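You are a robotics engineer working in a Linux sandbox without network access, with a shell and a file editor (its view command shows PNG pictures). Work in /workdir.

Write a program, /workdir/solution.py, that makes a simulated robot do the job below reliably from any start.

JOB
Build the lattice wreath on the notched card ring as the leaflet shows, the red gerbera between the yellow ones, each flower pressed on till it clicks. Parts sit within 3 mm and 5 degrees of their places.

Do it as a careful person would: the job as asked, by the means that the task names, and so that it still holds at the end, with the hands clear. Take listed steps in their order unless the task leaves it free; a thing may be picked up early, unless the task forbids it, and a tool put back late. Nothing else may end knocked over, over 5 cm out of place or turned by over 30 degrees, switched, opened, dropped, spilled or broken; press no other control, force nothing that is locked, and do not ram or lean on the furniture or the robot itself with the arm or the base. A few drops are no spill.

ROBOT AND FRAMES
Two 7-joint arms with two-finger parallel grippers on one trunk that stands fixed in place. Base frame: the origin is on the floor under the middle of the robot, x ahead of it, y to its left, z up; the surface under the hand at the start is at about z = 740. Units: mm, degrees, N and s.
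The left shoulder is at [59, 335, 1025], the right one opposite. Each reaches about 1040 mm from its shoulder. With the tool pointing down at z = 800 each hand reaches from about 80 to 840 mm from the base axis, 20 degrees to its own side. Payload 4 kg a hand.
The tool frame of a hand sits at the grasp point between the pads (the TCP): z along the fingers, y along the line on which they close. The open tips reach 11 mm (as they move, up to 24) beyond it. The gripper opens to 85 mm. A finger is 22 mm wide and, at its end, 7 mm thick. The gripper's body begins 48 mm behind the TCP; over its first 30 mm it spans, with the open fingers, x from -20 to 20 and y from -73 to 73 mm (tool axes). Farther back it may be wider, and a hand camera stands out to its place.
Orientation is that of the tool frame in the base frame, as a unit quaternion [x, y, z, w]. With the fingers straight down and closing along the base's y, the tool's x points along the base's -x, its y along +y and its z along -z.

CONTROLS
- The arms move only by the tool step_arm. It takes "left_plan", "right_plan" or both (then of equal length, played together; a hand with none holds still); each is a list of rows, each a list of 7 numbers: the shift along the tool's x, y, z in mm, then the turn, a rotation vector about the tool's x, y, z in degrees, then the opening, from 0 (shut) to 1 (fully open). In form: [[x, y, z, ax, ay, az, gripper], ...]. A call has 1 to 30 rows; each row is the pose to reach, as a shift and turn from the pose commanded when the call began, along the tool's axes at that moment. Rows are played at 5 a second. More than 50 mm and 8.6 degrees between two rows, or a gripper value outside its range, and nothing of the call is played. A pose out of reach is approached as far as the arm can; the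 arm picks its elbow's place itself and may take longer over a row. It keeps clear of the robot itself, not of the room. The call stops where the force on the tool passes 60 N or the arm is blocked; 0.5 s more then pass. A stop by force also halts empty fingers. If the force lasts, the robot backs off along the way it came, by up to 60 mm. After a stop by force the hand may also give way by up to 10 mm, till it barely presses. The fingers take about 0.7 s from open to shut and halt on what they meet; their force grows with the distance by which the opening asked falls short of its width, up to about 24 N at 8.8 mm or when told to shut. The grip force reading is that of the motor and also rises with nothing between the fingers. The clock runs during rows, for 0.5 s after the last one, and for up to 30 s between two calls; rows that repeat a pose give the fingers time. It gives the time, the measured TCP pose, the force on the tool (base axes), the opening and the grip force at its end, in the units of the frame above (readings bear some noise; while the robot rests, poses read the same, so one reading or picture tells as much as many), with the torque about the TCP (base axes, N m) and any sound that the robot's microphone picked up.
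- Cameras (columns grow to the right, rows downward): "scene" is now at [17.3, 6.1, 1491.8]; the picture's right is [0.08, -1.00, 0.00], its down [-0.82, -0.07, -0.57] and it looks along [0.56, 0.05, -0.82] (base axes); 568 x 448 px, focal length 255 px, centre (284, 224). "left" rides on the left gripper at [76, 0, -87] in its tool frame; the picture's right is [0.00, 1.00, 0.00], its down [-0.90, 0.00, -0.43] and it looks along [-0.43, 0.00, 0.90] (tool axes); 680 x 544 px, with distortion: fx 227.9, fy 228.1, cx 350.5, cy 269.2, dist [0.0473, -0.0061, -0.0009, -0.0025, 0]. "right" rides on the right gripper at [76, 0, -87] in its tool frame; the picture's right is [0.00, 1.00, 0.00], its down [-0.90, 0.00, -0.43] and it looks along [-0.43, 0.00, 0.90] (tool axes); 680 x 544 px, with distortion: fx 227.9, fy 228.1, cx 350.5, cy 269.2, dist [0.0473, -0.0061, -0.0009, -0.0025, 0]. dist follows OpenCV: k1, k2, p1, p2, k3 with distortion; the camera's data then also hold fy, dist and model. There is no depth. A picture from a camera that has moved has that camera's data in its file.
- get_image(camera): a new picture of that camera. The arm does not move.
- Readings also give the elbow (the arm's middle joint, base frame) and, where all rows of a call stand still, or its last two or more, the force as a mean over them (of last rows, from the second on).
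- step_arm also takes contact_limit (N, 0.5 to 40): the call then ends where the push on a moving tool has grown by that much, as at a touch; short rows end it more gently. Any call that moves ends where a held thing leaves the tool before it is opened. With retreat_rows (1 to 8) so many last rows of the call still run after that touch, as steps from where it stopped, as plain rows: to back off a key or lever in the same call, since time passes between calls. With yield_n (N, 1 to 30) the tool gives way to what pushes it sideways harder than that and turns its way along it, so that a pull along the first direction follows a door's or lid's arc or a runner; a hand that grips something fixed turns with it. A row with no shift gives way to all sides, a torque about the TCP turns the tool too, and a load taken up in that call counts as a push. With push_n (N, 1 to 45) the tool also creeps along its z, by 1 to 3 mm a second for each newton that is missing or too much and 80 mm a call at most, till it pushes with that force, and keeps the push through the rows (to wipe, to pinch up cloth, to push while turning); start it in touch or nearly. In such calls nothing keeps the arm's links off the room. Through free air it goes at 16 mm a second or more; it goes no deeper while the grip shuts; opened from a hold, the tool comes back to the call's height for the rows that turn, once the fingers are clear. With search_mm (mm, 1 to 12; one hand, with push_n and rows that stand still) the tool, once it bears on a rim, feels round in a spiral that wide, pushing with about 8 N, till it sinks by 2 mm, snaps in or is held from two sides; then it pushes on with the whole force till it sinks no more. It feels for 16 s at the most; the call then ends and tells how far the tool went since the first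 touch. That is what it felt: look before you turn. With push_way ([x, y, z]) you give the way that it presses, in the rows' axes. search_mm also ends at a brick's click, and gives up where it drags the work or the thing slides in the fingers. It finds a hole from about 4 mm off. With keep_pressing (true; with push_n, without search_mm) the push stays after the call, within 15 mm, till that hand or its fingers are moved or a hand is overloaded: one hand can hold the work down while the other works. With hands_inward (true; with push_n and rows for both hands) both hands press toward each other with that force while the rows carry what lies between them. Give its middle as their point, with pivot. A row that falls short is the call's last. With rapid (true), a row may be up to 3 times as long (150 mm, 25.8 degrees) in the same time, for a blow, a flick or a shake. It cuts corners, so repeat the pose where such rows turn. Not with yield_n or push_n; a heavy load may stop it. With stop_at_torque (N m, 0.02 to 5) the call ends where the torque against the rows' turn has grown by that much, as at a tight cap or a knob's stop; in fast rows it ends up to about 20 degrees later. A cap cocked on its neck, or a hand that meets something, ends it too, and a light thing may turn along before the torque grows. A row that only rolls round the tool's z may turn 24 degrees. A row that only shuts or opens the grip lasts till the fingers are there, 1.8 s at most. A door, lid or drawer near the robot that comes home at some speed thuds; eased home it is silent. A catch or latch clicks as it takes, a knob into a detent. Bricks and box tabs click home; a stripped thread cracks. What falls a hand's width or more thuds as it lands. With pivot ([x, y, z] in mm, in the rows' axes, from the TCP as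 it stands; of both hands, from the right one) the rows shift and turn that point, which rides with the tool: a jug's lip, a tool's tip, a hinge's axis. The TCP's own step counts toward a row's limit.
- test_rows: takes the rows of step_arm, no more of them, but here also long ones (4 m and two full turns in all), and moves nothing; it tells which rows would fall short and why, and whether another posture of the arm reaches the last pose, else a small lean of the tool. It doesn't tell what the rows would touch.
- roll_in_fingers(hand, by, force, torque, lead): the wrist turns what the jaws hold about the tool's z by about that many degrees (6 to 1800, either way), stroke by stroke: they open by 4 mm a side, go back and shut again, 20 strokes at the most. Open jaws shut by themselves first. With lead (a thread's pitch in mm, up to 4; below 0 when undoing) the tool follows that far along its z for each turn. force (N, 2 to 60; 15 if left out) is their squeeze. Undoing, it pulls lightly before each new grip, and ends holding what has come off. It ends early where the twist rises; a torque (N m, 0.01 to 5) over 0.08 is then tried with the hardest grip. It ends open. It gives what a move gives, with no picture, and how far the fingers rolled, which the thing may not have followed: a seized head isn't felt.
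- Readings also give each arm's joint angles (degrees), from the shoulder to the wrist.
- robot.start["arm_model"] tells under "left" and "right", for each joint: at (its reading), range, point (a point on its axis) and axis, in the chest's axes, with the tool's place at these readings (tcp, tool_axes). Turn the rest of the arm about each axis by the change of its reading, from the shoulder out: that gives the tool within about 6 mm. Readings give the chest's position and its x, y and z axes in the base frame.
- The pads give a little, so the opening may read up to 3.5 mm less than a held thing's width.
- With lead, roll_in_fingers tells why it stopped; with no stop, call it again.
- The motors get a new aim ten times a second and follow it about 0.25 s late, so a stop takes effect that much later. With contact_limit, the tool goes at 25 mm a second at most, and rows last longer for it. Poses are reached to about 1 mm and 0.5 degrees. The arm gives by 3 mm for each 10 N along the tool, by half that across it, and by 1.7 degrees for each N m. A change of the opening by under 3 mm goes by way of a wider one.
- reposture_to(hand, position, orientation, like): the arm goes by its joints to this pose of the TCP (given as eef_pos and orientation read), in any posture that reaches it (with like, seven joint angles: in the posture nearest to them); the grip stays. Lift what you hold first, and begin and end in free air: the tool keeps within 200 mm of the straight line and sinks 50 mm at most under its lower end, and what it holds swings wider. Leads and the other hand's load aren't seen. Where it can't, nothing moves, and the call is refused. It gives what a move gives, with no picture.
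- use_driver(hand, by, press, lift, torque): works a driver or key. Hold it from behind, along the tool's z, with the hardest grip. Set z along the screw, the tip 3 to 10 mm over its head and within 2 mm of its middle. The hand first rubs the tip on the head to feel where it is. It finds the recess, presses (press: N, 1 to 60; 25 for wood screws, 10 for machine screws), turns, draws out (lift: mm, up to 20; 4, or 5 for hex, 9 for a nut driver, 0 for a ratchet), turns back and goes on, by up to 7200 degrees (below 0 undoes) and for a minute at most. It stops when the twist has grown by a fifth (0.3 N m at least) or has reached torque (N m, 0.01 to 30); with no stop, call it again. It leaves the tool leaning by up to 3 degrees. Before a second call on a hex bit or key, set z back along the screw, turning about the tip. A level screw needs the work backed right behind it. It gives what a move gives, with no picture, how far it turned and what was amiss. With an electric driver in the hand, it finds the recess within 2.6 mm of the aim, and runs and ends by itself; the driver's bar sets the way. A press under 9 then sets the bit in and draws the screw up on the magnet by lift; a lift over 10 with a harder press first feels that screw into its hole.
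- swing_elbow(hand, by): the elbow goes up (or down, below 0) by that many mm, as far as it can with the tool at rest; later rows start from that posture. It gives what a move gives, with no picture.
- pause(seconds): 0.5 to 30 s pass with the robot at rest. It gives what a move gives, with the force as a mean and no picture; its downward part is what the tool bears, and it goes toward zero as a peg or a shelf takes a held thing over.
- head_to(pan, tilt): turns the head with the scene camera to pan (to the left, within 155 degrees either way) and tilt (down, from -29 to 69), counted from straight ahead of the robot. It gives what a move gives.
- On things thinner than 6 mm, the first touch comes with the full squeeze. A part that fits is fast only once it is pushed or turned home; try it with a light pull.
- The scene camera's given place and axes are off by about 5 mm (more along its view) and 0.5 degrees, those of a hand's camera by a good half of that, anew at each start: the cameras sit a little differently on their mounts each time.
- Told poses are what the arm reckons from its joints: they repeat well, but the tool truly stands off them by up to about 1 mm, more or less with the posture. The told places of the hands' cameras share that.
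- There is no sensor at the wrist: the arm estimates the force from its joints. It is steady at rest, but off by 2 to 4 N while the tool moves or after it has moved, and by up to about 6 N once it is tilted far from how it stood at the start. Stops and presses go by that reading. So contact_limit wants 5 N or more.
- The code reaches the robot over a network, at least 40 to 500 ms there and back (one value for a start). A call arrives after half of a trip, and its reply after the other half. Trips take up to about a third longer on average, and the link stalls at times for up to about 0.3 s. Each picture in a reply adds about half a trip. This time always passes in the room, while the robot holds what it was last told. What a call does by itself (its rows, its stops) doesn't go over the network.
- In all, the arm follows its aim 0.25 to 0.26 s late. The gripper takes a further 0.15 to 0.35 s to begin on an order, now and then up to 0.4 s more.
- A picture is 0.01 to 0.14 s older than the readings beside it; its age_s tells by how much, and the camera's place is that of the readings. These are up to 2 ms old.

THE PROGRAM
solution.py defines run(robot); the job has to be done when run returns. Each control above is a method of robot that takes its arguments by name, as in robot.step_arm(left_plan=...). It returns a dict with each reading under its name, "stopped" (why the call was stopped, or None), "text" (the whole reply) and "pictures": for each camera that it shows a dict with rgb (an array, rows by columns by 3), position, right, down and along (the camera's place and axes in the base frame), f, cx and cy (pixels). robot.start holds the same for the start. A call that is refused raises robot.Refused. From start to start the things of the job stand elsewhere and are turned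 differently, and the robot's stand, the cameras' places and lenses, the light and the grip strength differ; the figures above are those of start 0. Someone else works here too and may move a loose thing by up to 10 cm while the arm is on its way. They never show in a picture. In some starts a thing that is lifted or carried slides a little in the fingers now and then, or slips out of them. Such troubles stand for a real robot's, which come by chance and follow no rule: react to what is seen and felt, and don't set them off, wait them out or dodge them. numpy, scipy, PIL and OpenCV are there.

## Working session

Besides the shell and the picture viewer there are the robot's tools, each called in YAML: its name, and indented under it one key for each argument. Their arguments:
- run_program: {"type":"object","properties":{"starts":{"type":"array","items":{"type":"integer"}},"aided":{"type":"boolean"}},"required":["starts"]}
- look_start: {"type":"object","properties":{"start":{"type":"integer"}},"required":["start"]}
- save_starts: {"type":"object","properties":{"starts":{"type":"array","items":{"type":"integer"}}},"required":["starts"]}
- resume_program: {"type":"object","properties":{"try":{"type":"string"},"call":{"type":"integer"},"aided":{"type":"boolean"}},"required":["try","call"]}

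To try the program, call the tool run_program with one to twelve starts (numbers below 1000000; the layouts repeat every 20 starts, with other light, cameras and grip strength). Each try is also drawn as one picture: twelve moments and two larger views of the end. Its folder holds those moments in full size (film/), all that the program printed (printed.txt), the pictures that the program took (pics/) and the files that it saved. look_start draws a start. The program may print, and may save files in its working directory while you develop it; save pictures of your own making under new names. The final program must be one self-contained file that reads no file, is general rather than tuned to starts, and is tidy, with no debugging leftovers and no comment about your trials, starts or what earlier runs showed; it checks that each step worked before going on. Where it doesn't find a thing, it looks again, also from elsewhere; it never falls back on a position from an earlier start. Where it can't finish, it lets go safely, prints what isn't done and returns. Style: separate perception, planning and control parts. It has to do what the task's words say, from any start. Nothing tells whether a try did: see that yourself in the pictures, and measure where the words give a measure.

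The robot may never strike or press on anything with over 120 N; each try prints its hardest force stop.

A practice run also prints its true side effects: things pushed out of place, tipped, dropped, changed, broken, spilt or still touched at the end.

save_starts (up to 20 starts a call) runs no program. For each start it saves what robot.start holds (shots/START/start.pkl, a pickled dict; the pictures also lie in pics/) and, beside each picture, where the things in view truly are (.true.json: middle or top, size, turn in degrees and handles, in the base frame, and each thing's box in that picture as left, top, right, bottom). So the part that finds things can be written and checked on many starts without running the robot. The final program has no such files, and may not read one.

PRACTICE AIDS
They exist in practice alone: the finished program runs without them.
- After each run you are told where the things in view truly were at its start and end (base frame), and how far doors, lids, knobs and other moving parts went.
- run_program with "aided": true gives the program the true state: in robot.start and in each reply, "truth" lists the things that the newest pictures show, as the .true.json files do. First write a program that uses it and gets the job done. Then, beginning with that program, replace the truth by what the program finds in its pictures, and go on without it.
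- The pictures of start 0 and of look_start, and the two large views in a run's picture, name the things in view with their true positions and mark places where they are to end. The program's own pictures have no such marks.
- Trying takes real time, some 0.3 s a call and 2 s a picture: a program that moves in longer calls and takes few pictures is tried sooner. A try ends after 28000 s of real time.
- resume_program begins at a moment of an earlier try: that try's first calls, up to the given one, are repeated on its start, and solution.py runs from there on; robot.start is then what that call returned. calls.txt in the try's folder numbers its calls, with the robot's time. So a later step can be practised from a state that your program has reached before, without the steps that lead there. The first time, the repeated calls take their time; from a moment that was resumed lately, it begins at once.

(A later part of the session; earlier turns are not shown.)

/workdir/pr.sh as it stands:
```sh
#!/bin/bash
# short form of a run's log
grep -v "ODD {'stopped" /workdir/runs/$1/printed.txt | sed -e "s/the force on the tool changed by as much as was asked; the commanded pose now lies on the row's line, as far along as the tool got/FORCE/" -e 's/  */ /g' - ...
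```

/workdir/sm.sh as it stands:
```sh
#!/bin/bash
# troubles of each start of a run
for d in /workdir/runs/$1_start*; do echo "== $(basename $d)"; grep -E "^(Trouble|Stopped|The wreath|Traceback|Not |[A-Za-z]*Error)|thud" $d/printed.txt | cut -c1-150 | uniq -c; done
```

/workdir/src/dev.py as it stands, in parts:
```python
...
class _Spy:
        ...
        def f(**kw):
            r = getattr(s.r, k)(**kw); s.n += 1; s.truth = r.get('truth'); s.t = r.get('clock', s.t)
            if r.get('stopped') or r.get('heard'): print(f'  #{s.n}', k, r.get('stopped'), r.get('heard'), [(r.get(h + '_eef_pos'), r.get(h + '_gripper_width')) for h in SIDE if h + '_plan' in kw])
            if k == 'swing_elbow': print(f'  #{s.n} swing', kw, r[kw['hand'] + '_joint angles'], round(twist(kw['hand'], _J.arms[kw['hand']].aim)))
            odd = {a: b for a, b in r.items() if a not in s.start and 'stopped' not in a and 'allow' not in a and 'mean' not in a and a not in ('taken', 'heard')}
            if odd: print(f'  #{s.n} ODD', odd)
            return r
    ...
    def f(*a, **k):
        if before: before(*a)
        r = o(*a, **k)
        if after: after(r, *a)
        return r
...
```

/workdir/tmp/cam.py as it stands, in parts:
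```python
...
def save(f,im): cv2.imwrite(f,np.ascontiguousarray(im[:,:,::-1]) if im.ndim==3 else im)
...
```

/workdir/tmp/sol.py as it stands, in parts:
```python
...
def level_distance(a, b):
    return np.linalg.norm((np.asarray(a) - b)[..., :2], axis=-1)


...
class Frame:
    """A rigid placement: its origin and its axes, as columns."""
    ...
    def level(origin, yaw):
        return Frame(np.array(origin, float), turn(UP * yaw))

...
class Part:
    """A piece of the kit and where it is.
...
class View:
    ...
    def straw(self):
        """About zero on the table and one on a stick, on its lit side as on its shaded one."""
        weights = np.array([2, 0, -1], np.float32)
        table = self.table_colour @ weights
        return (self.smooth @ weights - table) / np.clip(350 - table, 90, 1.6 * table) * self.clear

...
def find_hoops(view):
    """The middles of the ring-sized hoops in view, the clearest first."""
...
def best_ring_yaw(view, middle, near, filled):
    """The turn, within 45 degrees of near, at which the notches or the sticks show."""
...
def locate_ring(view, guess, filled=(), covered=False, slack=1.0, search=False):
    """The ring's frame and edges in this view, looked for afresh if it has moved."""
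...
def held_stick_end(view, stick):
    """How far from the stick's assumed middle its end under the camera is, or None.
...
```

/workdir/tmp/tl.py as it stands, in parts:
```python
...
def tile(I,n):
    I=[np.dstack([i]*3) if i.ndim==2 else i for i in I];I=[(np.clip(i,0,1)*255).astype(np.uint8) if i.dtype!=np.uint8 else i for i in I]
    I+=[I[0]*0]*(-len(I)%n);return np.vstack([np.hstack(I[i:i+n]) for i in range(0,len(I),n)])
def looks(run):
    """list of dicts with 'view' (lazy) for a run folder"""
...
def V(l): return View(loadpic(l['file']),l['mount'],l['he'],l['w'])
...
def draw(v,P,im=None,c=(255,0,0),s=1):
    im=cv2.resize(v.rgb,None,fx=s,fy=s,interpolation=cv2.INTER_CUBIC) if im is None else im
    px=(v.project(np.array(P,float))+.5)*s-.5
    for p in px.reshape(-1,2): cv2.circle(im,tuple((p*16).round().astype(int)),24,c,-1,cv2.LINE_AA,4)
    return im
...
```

```bash
cd /workdir; ./sm.sh 013
```

```text
== 013_start10
      7 Trouble with a long stick: its end doesn't show
      1   #349 step_arm None thud [([664.8, -115.0, 847.4], 29.9)]
      1 Trouble with a fern: it slipped out of the fingers
      1 Trouble with a white flower: it slipped out of the fingers
      6 Trouble with a white flower: the fingers closed to 18 mm, not 44
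      1 Trouble with a white flower: the fingers closed to 17 mm, not 44
      1 Trouble with a white flower: it doesn't go onto its peg
      1 Trouble with a white flower: none is to be seen
      1 Trouble with a white flower: the fingers closed to 18 mm, not 44
      2 Trouble with a white flower: the fingers closed to 31 mm, not 44
      1 Trouble with a white flower: the fingers closed to 18 mm, not 44
      1 Trouble with a white flower: none is to be seen
      1 Trouble with a white flower: the ring isn't where it was
      1 Trouble with a white flower: the fingers closed to 30 mm, not 44
      1 Trouble: GAVE UP a white flower
      1 The wreath is built.
== 013_start11
      1 Trouble with the set-up of the right hand: the views of the ring don't agree
      1 Trouble with the set-up of the right hand: the ring doesn't show from close by
      1 Trouble with the set-up of the right hand: the views of the ring don't agree
      7 Trouble with a long stick: its end doesn't show
      1 Trouble with a long stick: it slipped out of the fingers
      2 Trouble with a long stick: something is in the way of the fingers
      1 Trouble with a long stick: it slipped out of the fingers
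      3 Trouble with a long stick: it doesn't go into its notches
      1 Trouble putting it back: it slipped out of the fingers
      1 Trouble with a long stick: it doesn't lie in its notches
      4 Trouble with a long stick: it doesn't go into its notches
      3 Trouble with a long stick: its end doesn't show
      1 Stopped, as a long stick failed 12 times. Not in place are sticks: 9, plait: 1, ferns: 4, flowers: 5.
== 013_start13
      1   #257 step_arm None thud [([572.1, 328.4, 848.4], 29.9)]
      1 Trouble with a fern: it slipped out of the fingers
      1 Trouble with a fern: stopped in row 4 (left hand): the force on the tool passed its limit at 60 N (the readings are from after the stop); the commande
      7 Trouble with a fern: something is in the way of the fingers
      1 Trouble with a fern: the ring isn't where it was
      4 Trouble with a fern: something is in the way of the fingers
      1 Trouble with a fern: none is to be seen
      2 Trouble with a fern: something is in the way of the fingers
      1 Trouble with a fern: stopped in row 4 (left hand): the force on the tool passed its limit at 60 N (the readings are from after the stop); the commande
      1 Trouble with a fern: something is in the way of the fingers
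      2 Trouble with a fern: it isn't where it was seen
      1 Trouble with a yellow flower: it slipped out of the fingers
      4 Trouble with a yellow flower: the fingers closed to 18 mm, not 55
      1 Trouble with a yellow flower: it slipped out of the fingers
      1 Trouble with a yellow flower: it isn't where it was seen
      1 Trouble with a yellow flower: it didn't click
      1 Trouble with a yellow flower: it isn't where it was seen
      1 Trouble with a yellow flower: it didn't click
      1 Trouble with a yellow flower: none is to be seen
      1 Trouble with a yellow flower: it isn't where it was seen
      1 Trouble: GAVE UP a yellow flower
      5 Trouble with a yellow flower: the fingers closed to 18 mm, not 55
      2 Trouble with a yellow flower: it didn't click
      1 Trouble putting it back: it slipped out of the fingers
      2 Trouble with a yellow flower: it isn't where it was seen
      3 Trouble with a yellow flower: the fingers closed to 18 mm, not 55
      1 Trouble: GAVE UP a yellow flower
      1 The wreath is built.
== 013_start15
      1 Trouble with the plait: it slipped out of the fingers
      1   #250 step_arm None thud [([614.5, -122.4, 847.2], 29.9)]
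      1 Trouble with a fern: it slipped out of the fingers
      1   #280 step_arm None thud [([661.2, -17.3, 847.6], 29.9)]
      1 Trouble with a fern: it slipped out of the fingers
      4 Trouble with a fern: something is in the way of the fingers
      1 Trouble with a yellow flower: it slipped out of the fingers
      8 Trouble with a yellow flower: it isn't where it was seen
      1 Trouble with a yellow flower: none is to be seen
      4 Trouble with a yellow flower: it isn't where it was seen
      1 Trouble with a yellow flower: none is to be seen
      2 Trouble with a yellow flower: it isn't where it was seen
      1 Trouble: GAVE UP a yellow flower
      1 Trouble with a white flower: it slipped out of the fingers
      4 Trouble with a white flower: it isn't where it was seen
      1 Trouble with a white flower: it slipped out of the fingers
      6 Trouble with a white flower: it isn't where it was seen
      1 Trouble: GAVE UP a white flower
      5 Trouble with a white flower: it isn't where it was seen
      1 Trouble with a white flower: none is to be seen
      5 Trouble with a white flower: it isn't where it was seen
      1 Trouble with a white flower: none is to be seen
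      1 Trouble: GAVE UP a white flower
      1 The wreath is built.
== 013_start17
      2 Trouble with a short stick: it slipped out of the fingers
      1 Trouble with a short stick: the fingers closed to 0 mm, not 7
      1 Trouble with the plait: it slipped out of the fingers
      1   #322 step_arm None thud [([443.8, 125.7, 848.0], 30.0)]
      2 Trouble with a fern: it slipped out of the fingers
      1   #403 step_arm None thud [([725.2, 174.0, 847.9], 69.2)]
      2 Trouble with a red flower: it slipped out of the fingers
      8 Trouble with a red flower: it isn't where it was seen
      1 Trouble with a red flower: none is to be seen
      1 Trouble with a red flower: it isn't where it was seen
      1 Trouble: GAVE UP a red flower
      1 Trouble with a yellow flower: it slipped out of the fingers
      4 Trouble with a yellow flower: it isn't where it was seen
      1 Trouble with a yellow flower: none is to be seen
      4 Trouble with a yellow flower: it isn't where it was seen
      1 Trouble with a yellow flower: none is to be seen
      1 Trouble with a yellow flower: it isn't where it was seen
      1 Trouble: GAVE UP a yellow flower
      1 Trouble with a white flower: it slipped out of the fingers
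      4 Trouble with a white flower: something is in the way of the fingers
      1 Trouble with a white flower: none is to be seen
      4 Trouble with a white flower: something is in the way of the fingers
      1 Trouble with a white flower: none is to be seen
      1 Trouble with a white flower: something is in the way of the fingers
      1 Trouble: GAVE UP a white flower
      1 The wreath is built.
== 013_start18
      1 Trouble with a yellow flower: it slipped out of the fingers
      2 Trouble with a yellow flower: it didn't click
      1 Trouble putting it back: it slipped out of the fingers
      4 Trouble with a yellow flower: it isn't where it was seen
      1 Trouble with a red flower: it slipped out of the fingers
      4 Trouble with a red flower: it isn't where it was seen
      1 Trouble with a red flower: none is to be seen
      2 Trouble with a red flower: something is in the way of the fingers
      1 Trouble with a red flower: it isn't where it was seen
      1 Trouble with a red flower: something is in the way of the fingers
      1 Trouble with a red flower: it isn't where it was seen
      1 Trouble with a red flower: none is to be seen
      1 Trouble: GAVE UP a red flower
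      1 Trouble with a yellow flower: something is in the way of the fingers
      1 Trouble with a yellow flower: the fingers closed to 29 mm, not 55
      1 Trouble with a yellow flower: it isn't where it was seen
      1 Trouble with a yellow flower: the fingers closed to 31 mm, not 55
      7 Trouble with a yellow flower: it isn't where it was seen
      1 Trouble with a yellow flower: none is to be seen
      1 Trouble: GAVE UP a yellow flower
      1 Trouble with a white flower: it slipped out of the fingers
      4 Trouble with a white flower: something is in the way of the fingers
      1 Trouble with a white flower: the ring isn't where it was
      6 Trouble with a white flower: the ring is nowhere to be seen
      1 Trouble: GAVE UP a white flower
      4 Trouble with a white flower: something is in the way of the fingers
      1 Trouble with a white flower: the ring isn't where it was
      1 Trouble putting it back: it slipped out of the fingers
      7 Trouble with a white flower: the ring is nowhere to be seen
      1 Trouble: GAVE UP a white flower
      1 The wreath is built.
== 013_start4
      1   #263 step_arm None thud [([499.3, -351.3, 848.2], 30.1)]
      1 Trouble with a fern: it slipped out of the fingers
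      1 Trouble with a fern: the fingers closed to 0 mm, not 16
      8 Trouble with a fern: something is in the way of the fingers
      1 Trouble with a fern: none is to be seen
      4 Trouble with a fern: something is in the way of the fingers
      1 Trouble with a fern: none is to be seen
      2 Trouble with a fern: something is in the way of the fingers
      1 Trouble: GAVE UP a fern
      1 Trouble with a yellow flower: it slipped out of the fingers
      1 Trouble with a yellow flower: it isn't where it was seen
      1 Trouble with a yellow flower: it didn't click
      6 Trouble with a yellow flower: it isn't where it was seen
      1 Trouble with a yellow flower: none is to be seen
      4 Trouble with a yellow flower: it isn't where it was seen
      1 Trouble with a yellow flower: none is to be seen
      2 Trouble with a yellow flower: it isn't where it was seen
      1 Trouble: GAVE UP a yellow flower
      1 Trouble with a white flower: it slipped out of the fingers
      1 Trouble with a white flower: it isn't where it was seen
      1 Trouble with a white flower: none is to be seen
      2 Trouble with a white flower: it isn't where it was seen
      1 Trouble with a white flower: none is to be seen
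      4 Trouble with a white flower: it isn't where it was seen
      1 Trouble with a white flower: none is to be seen
      1 Trouble with a white flower: it isn't where it was seen
      1 Trouble: GAVE UP a white flower
      1 The wreath is built.
== 013_start7
      1 Trouble with a short stick: it slipped out of the fingers
      1   #266 step_arm None thud [([401.7, -38.1, 848.0], 30.0)]
      1 Trouble with a fern: it slipped out of the fingers
      1   #335 step_arm None thud [([523.2, -382.8, 848.1], 30.0)]
      1 Trouble with a fern: it slipped out of the fingers
      1   #348 step_arm None thud [([472.4, -302.8, 848.6], 30.0)]
      1 Trouble with a fern: it slipped out of the fingers
      4 Trouble with a fern: something is in the way of the fingers
      1 Trouble with a fern: none is to be seen
      4 Trouble with a fern: something is in the way of the fingers
      1 Trouble with a fern: none is to be seen
      1 Trouble: GAVE UP a fern
      1 Trouble with a white flower: it slipped out of the fingers
      1 The wreath is built.
```

```bash
cd /workdir; ./pr.sh 013_start11 | grep -v "swing\|ODD" | head -16 | cut -c1-190; ./pr.sh 013_start10 | grep -v "swing\|ODD" | head -12| cut -c1-190; cd tmp; export OMP_NUM_THREADS=1; python3 - <<'E'
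from tl import *
I=[]
for d in ('013_start10','013_start11'):
    L=looks(d);E=[l for l in L.values() if 'measure_held_stick' in l['where']]
    for l in E[:2]:
        v=V(l);f=v.tool@Frame(*l['held'][1]);print(d,l['n'],held_stick_end(v,Part('long',f)),v.table_colour)
        I.append(draw(v,[f([132,0,0])])[:400])
    I.append(v.straw[:400])
save('o.png',tile(I,3))
E
```

```text
 #11 stopped in row 8 (left hand): FORCE None [([397.8, 1.8, 763.5], 0.0)]
 #22 mount left [-1.01 2.67 -4.37 0.22 0.11 0.02] he -0.48
#22 t=41.8 done the set-up of the left hand; ring [397.24 0.84] 0.20 true-est [-0.24 -0.84 0. ] yaw -90.0 tilt 0
 #28 stopped in row 8 (right hand): FORCE None [([397.0, -3.3, 764.7], 0.0)]
Trouble with the set-up of the right hand: the views of the ring don't agree
Trouble with the set-up of the right hand: the ring doesn't show from close by
 #52 stopped in row 8 (right hand): FORCE None [([397.7, -2.3, 764.6], 0.0)]
Trouble with the set-up of the right hand: the views of the ring don't agree
 #71 stopped in row 9 (right hand): FORCE None [([398.3, -2.5, 764.7], 0.0)]
 #82 mount right [ 2.82 -0.35 8.99 0.34 0.09 0.08] he 0.72
#82 t=171.9 done the set-up of the right hand; ring [397.32 0.33] 0.08 true-est [-0.32 -0.33 0. ] yaw -90.0 tilt 0
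 #88 seen right long [ 395.26 -184.98 758.27] yaw 6.2 tilt 0.2 L 264.3 true-est [-1.26 -0.02 -1.27] yaw 6.0 tilt 0
 #92 picked long in hand [-20.35 0. 19.86] w 6.8 off aim [ 0.05 0.79 -0.11] yaw 6.2 tilt 0.2 tw 197 q7 -20.9 true-est [-0.93 -0. -0.57] yaw 6.0 tilt 0
Trouble with a long stick: its end doesn't show
 #95 lower long in hand [-20.35 0. 19.86] w 6.8 off aim [ 0.36 -0.08 -0.13] yaw 6.3 tilt 0.3 tw 197 q7 -22.0 true-est [-1.37 0.1 -1.52] yaw 6.0 tilt 0
 #96 release long in hand [-20.35 0. 19.86] w 6.8 off aim [0.16 0.92 0.23] yaw 6.2 tilt 0.3 tw 197 q7 -22.6 true-est [-0.98 -0.98 -1.5 ] yaw 6.0 tilt 0
 #11 stopped in row 9 (left hand): FORCE None [([443.7, 10.6, 763.4], 0.0)]
 #22 mount left [-1.34 -1.58 -2.25 0.05 -0.07 0.11] he -0.58
#22 t=31.4 done the set-up of the left hand; ring [441.64 8.35] -0.46 true-est [ 0.36 -1.35 0. ] yaw -91.0 tilt 0
 #28 stopped in row 8 (right hand): FORCE None [([438.9, 6.2, 763.4], 0.0)]
 #39 mount right [-0.06 1.03 6.78 0.15 0.14 0.11] he -0.58
#39 t=61.2 done the set-up of the right hand; ring [442.32 7. ] -0.58 true-est [-0.32 0. 0. ] yaw -91.0 tilt 0
 #45 seen right long [ 420.38 -176.93 758.61] yaw 2.1 tilt 0.0 L 262.9 true-est [-0.38 -0.07 -1.61] yaw 2.0 tilt 0
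 #49 picked long in hand [-19.92 -0. 18.98] w 6.8 off aim [0.25 0.19 0.11] yaw 1.9 tilt 0.2 tw 201 q7 -17.9 true-est [-0.79 0.75 -1.01] yaw 2.0 tilt 0
 #52 lower long in hand [-21.42 0. 18.98] w 6.8 off aim [ 0.05 0.14 -0.19] yaw 89.2 tilt 0.2 tw 134 q7 31.7 true-est [-0.35 0.97 -1.27] yaw 89.0 tilt 0
 #53 release long in hand [-21.42 0. 18.98] w 6.8 off aim [0.35 0.14 0.22] yaw 89.2 tilt 0.2 tw 134 q7 31.2 true-est [-0.55 0.97 -0.97] yaw 89.0 tilt 0
#57 t=92.1 done a long stick; ring [442.4 6.67] -0.69 true-est [-0.4 0.33 0. ] yaw -91.0 tilt 0
 #61 seen right long [ 420.67 -203.54 758.24] yaw 2.0 tilt 0.2 L 264.0 true-est [ 0.33 -0.46 -1.24] yaw 2.0 tilt 0
013_start10 51 130.50716728260096 [146.8  167.94 137.23]
013_start10 67 None [154.65 175.1  141.69]
013_start11 94 None [155.22 172.7  145.42]
013_start11 110 None [147.74 164.57 137.94]
```

View /workdir/tmp/o.png

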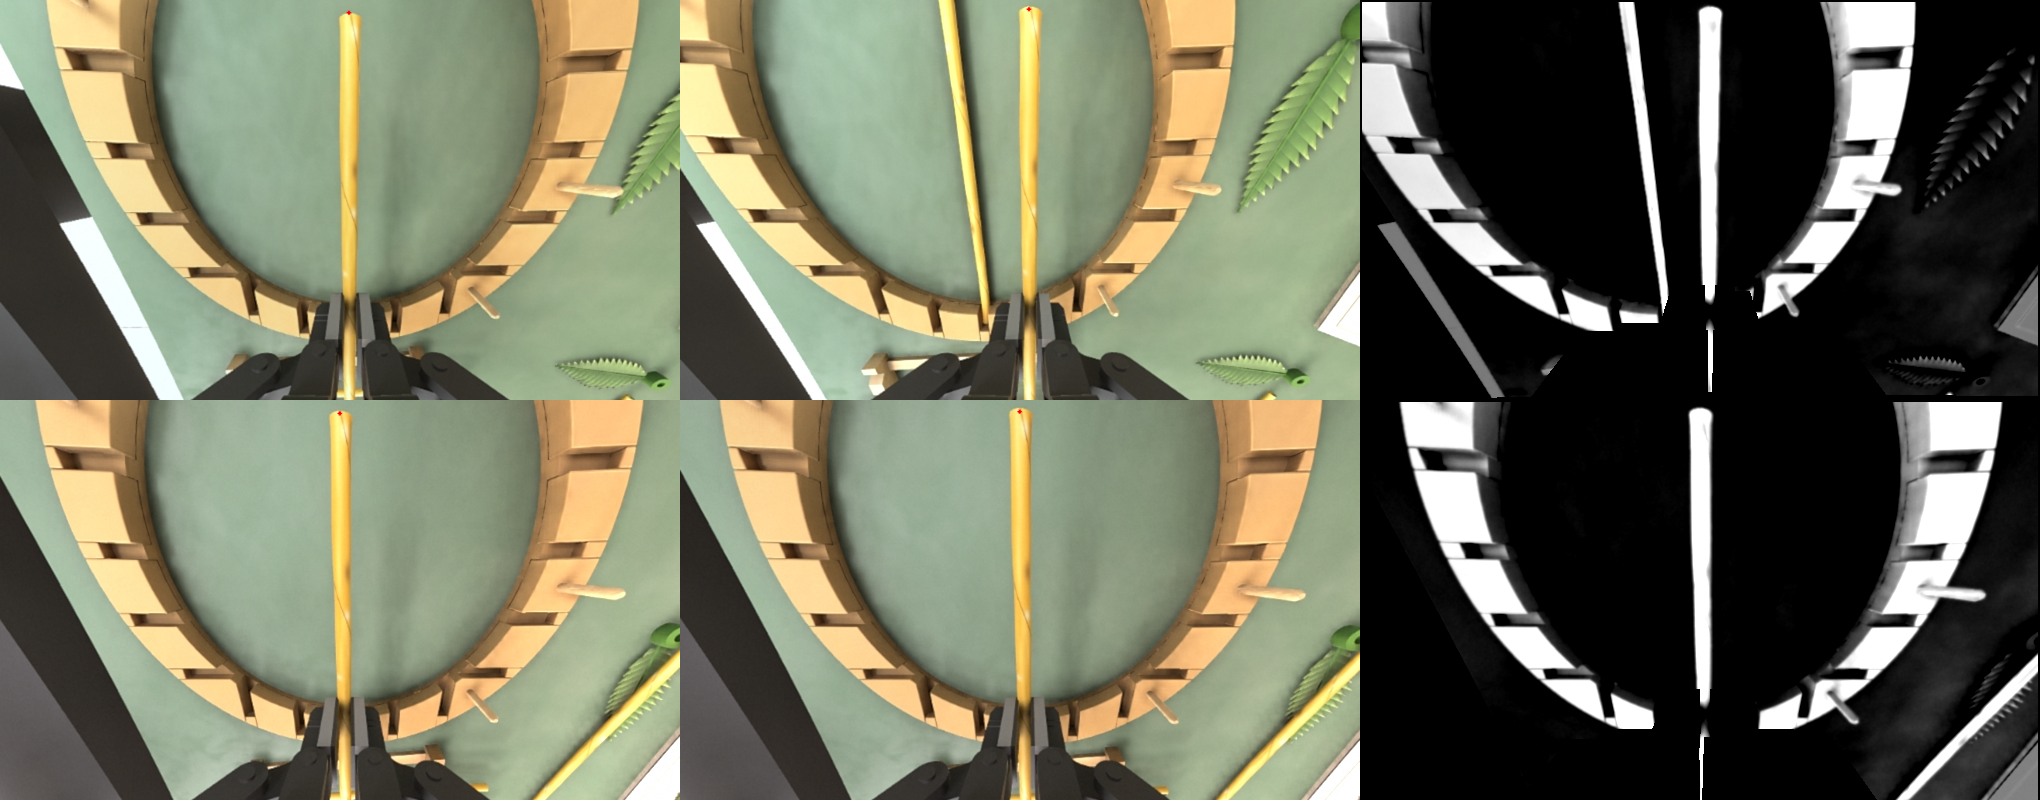

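```bash
cd /workdir; grep -h " mount " runs/0{09,10,11,13}_*/printed.txt | sed -e 's/.*mount//' -e 's/  */ /g' | sort -u | awk '{gsub(/[\[\]]/," "); print $1,$2,$3,$4}' | tr '\n' ';'; cd tmp; export OMP_NUM_THREADS=1; python3 - <<'E'
from tl import *
L=looks('013_start11');E=[l for l in L.values() if 'set_up' in l['where'] and l['hand']=='right']
g=Frame.level([397.24,.84,740],0.2);I=[]
for l in E:
    v=V(l);H=find_hoops(v);f=locate_ring(v,g,slack=30,search=True)
    print(l['n'],[h[:2].round() for h in H],[round(best_ring_yaw(v,h,0.2,())) for h in H if level_distance(h,g.origin)<150],f and (f[0].origin.round(1),round(f[0].yaw,1),round(f[0].tilt,1),len(f[1].points),int(f[1].expected)))
E
```

```text
left 0.52 1.2 5.1;left 0.54 -0.33 -3.32;left 0.59 1.14 5.35;left 0.67 -0.89 -2.7;left 1.16 3.59 -0.35;left 1.38 -0.68 1.42;left 1.91 0.52 0.19;left 1.98 -1.19 -8.3;left 2.13 -1.29 -8.31;left 2.42 2.4 -5.73;left 2.53 2.3 -5.76;left -0.36 1.47 -2.73;left -0.38 -0.35 -2.04;left -0.43 -0.34 -2.13;left -0.63 1.24 -8.01;left -0.81 -1.56 -0.34;left -1.01 2.67 -4.37;left -1.34 -1.58 -2.25;left -1.45 0.51 -3.38;left -1.48 0.5 -1.01;left -2.64 -1.42 5.;left -3.16 -0.68 3.77;left -3.82 -1.34 6.05;right 0.18 3.44 -4.35;right 0.38 2.39 1.3;right 0.99 0.8 1.41;right 1.03 1.3 -0.49;right 1.6 0.83 -1.58;right 2.13 -0.22 -7.;right 2.34 2.64 0.5;right 2.82 -0.35 8.99;right -0.06 1.03 6.78;right -0.06 3.34 -4.31;right -0.67 -1.12 -3.31;right -1.04 -0.57 4.35;right -1.19 0.39 -0.85;right -1.21 -0.48 4.19;right -1.45 -1.48 -7.35;right -1.56 -0.37 2.87;right -1.6 2.12 -5.84;right -1.61 -1.31 -7.56;right -1.98 0.36 -0.01;right -2.18 2.46 -0.7;right -2.32 -0.98 1.69;right -2.44 -0.41 -2.13;right -2.49 -0.29 -1.94;26 [array([393., 331.]), array([399.,  -2.])] [0] (array([396.7,  -2.9, 745.3]), 0.1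, 2.5, 334, 505)
30 [array([395., 330.]), array([398.,  -4.])] [0] (array([395.1,  -2.9, 748.8]), 0.1, 0.4, 379, 503)
32 [array([392.,   7.])] [-1] None
34 [array([393.,   1.])] [0] (array([396.3,   4.3, 748.8]), 0.1, 0.2, 510, 513)
36 [array([406.,   3.])] [-4] None
39 [array([401.,   1.])] [0] (array([401.5,  -1. , 748.4]), 0.1, 0.3, 453, 455)
44 [array([396., 329.]), array([402.,  -1.])] [0] None
49 [array([394., 328.]), array([400.,  -2.])] [0] (array([398.1,  -3.5, 741.6]), 0.5, 4.1, 297, 490)
54 [array([394., 328.]), array([400.,  -3.])] [0] (array([398.1,  -3.7, 741.8]), 0.7, 3.5, 311, 512)
56 [array([391.,   8.])] [-3] None
58 [array([396.,  -1.])] [0] (array([396.5,   4.4, 749. ]), 0.1, 0.2, 441, 520)
60 [array([408.,   4.])] [-4] None
63 [array([402.,   2.])] [0] None
68 [array([395., 329.]), array([401.,  -1.])] [0] (array([398.3,  -2.1, 741.6]), -0.4, 3.9, 306, 494)
73 [array([393., 328.]), array([399.,  -3.])] [0] (array([397. ,  -3.1, 744.8]), 0.1, 2.3, 335, 504)
75 [array([391.,   7.])] [-3] None
77 [array([395.,  -0.])] [0] (array([396.3,   4.2, 748.9]), 0.1, 0.2, 515, 520)
79 [array([405.,   4.])] [-3] (array([400.5,   3.1, 748.9]), 0.1, 0.4, 240, 307)
82 [array([399.,  -0.])] [0] (array([401.2,  -0.8, 748.8]), 0.1, 0.3, 450, 452)
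```

```bash
cd /workdir; ls; wc -l src/*.py; cat build.sh; cat ed.py
```

```text
build.sh
ed.py
pics
pr.sh
runs
shots
sl.py
sm.sh
solution.py
src
src_010
src_011
start0
tmp
   220 src/a_model.py
   210 src/b_view.py
   260 src/c_ring.py
   442 src/d_parts.py
    83 src/dev.py
   271 src/e_plan.py
    34 src/explib.py
   207 src/f_control.py
   475 src/g_job.py
  2202 total
#!/bin/bash
cd /workdir; cat src/[a-z]_*.py > tmp/sol.py; cp tmp/sol.py solution.py
if [ "$1" = dev ]; then echo "$2" >> solution.py; cat src/dev.py >> solution.py; fi
python3 -c "import solution"
def sub(f,a,b,n=1):
    f='/workdir/src/'+{'a':'a_model','b':'b_view','c':'c_ring','d':'d_parts','e':'e_plan','f':'f_control','g':'g_job'}.get(f,f)+'.py'
    s=open(f).read(); assert a in s,(f,a); assert n==0 or s.count(a)==1,('many',a); open(f,'w').write(s.replace(a,b))
def between(f,a,b,new):
    f='/workdir/src/'+{'a':'a_model','b':'b_view','c':'c_ring','d':'d_parts','e':'e_plan','f':'f_control','g':'g_job'}.get(f,f)+'.py'
    s=open(f).read(); i=s.index(a); j=s.index(b,i+1) if b else len(s); open(f,'w').write(s[:i]+new+s[j:])
```

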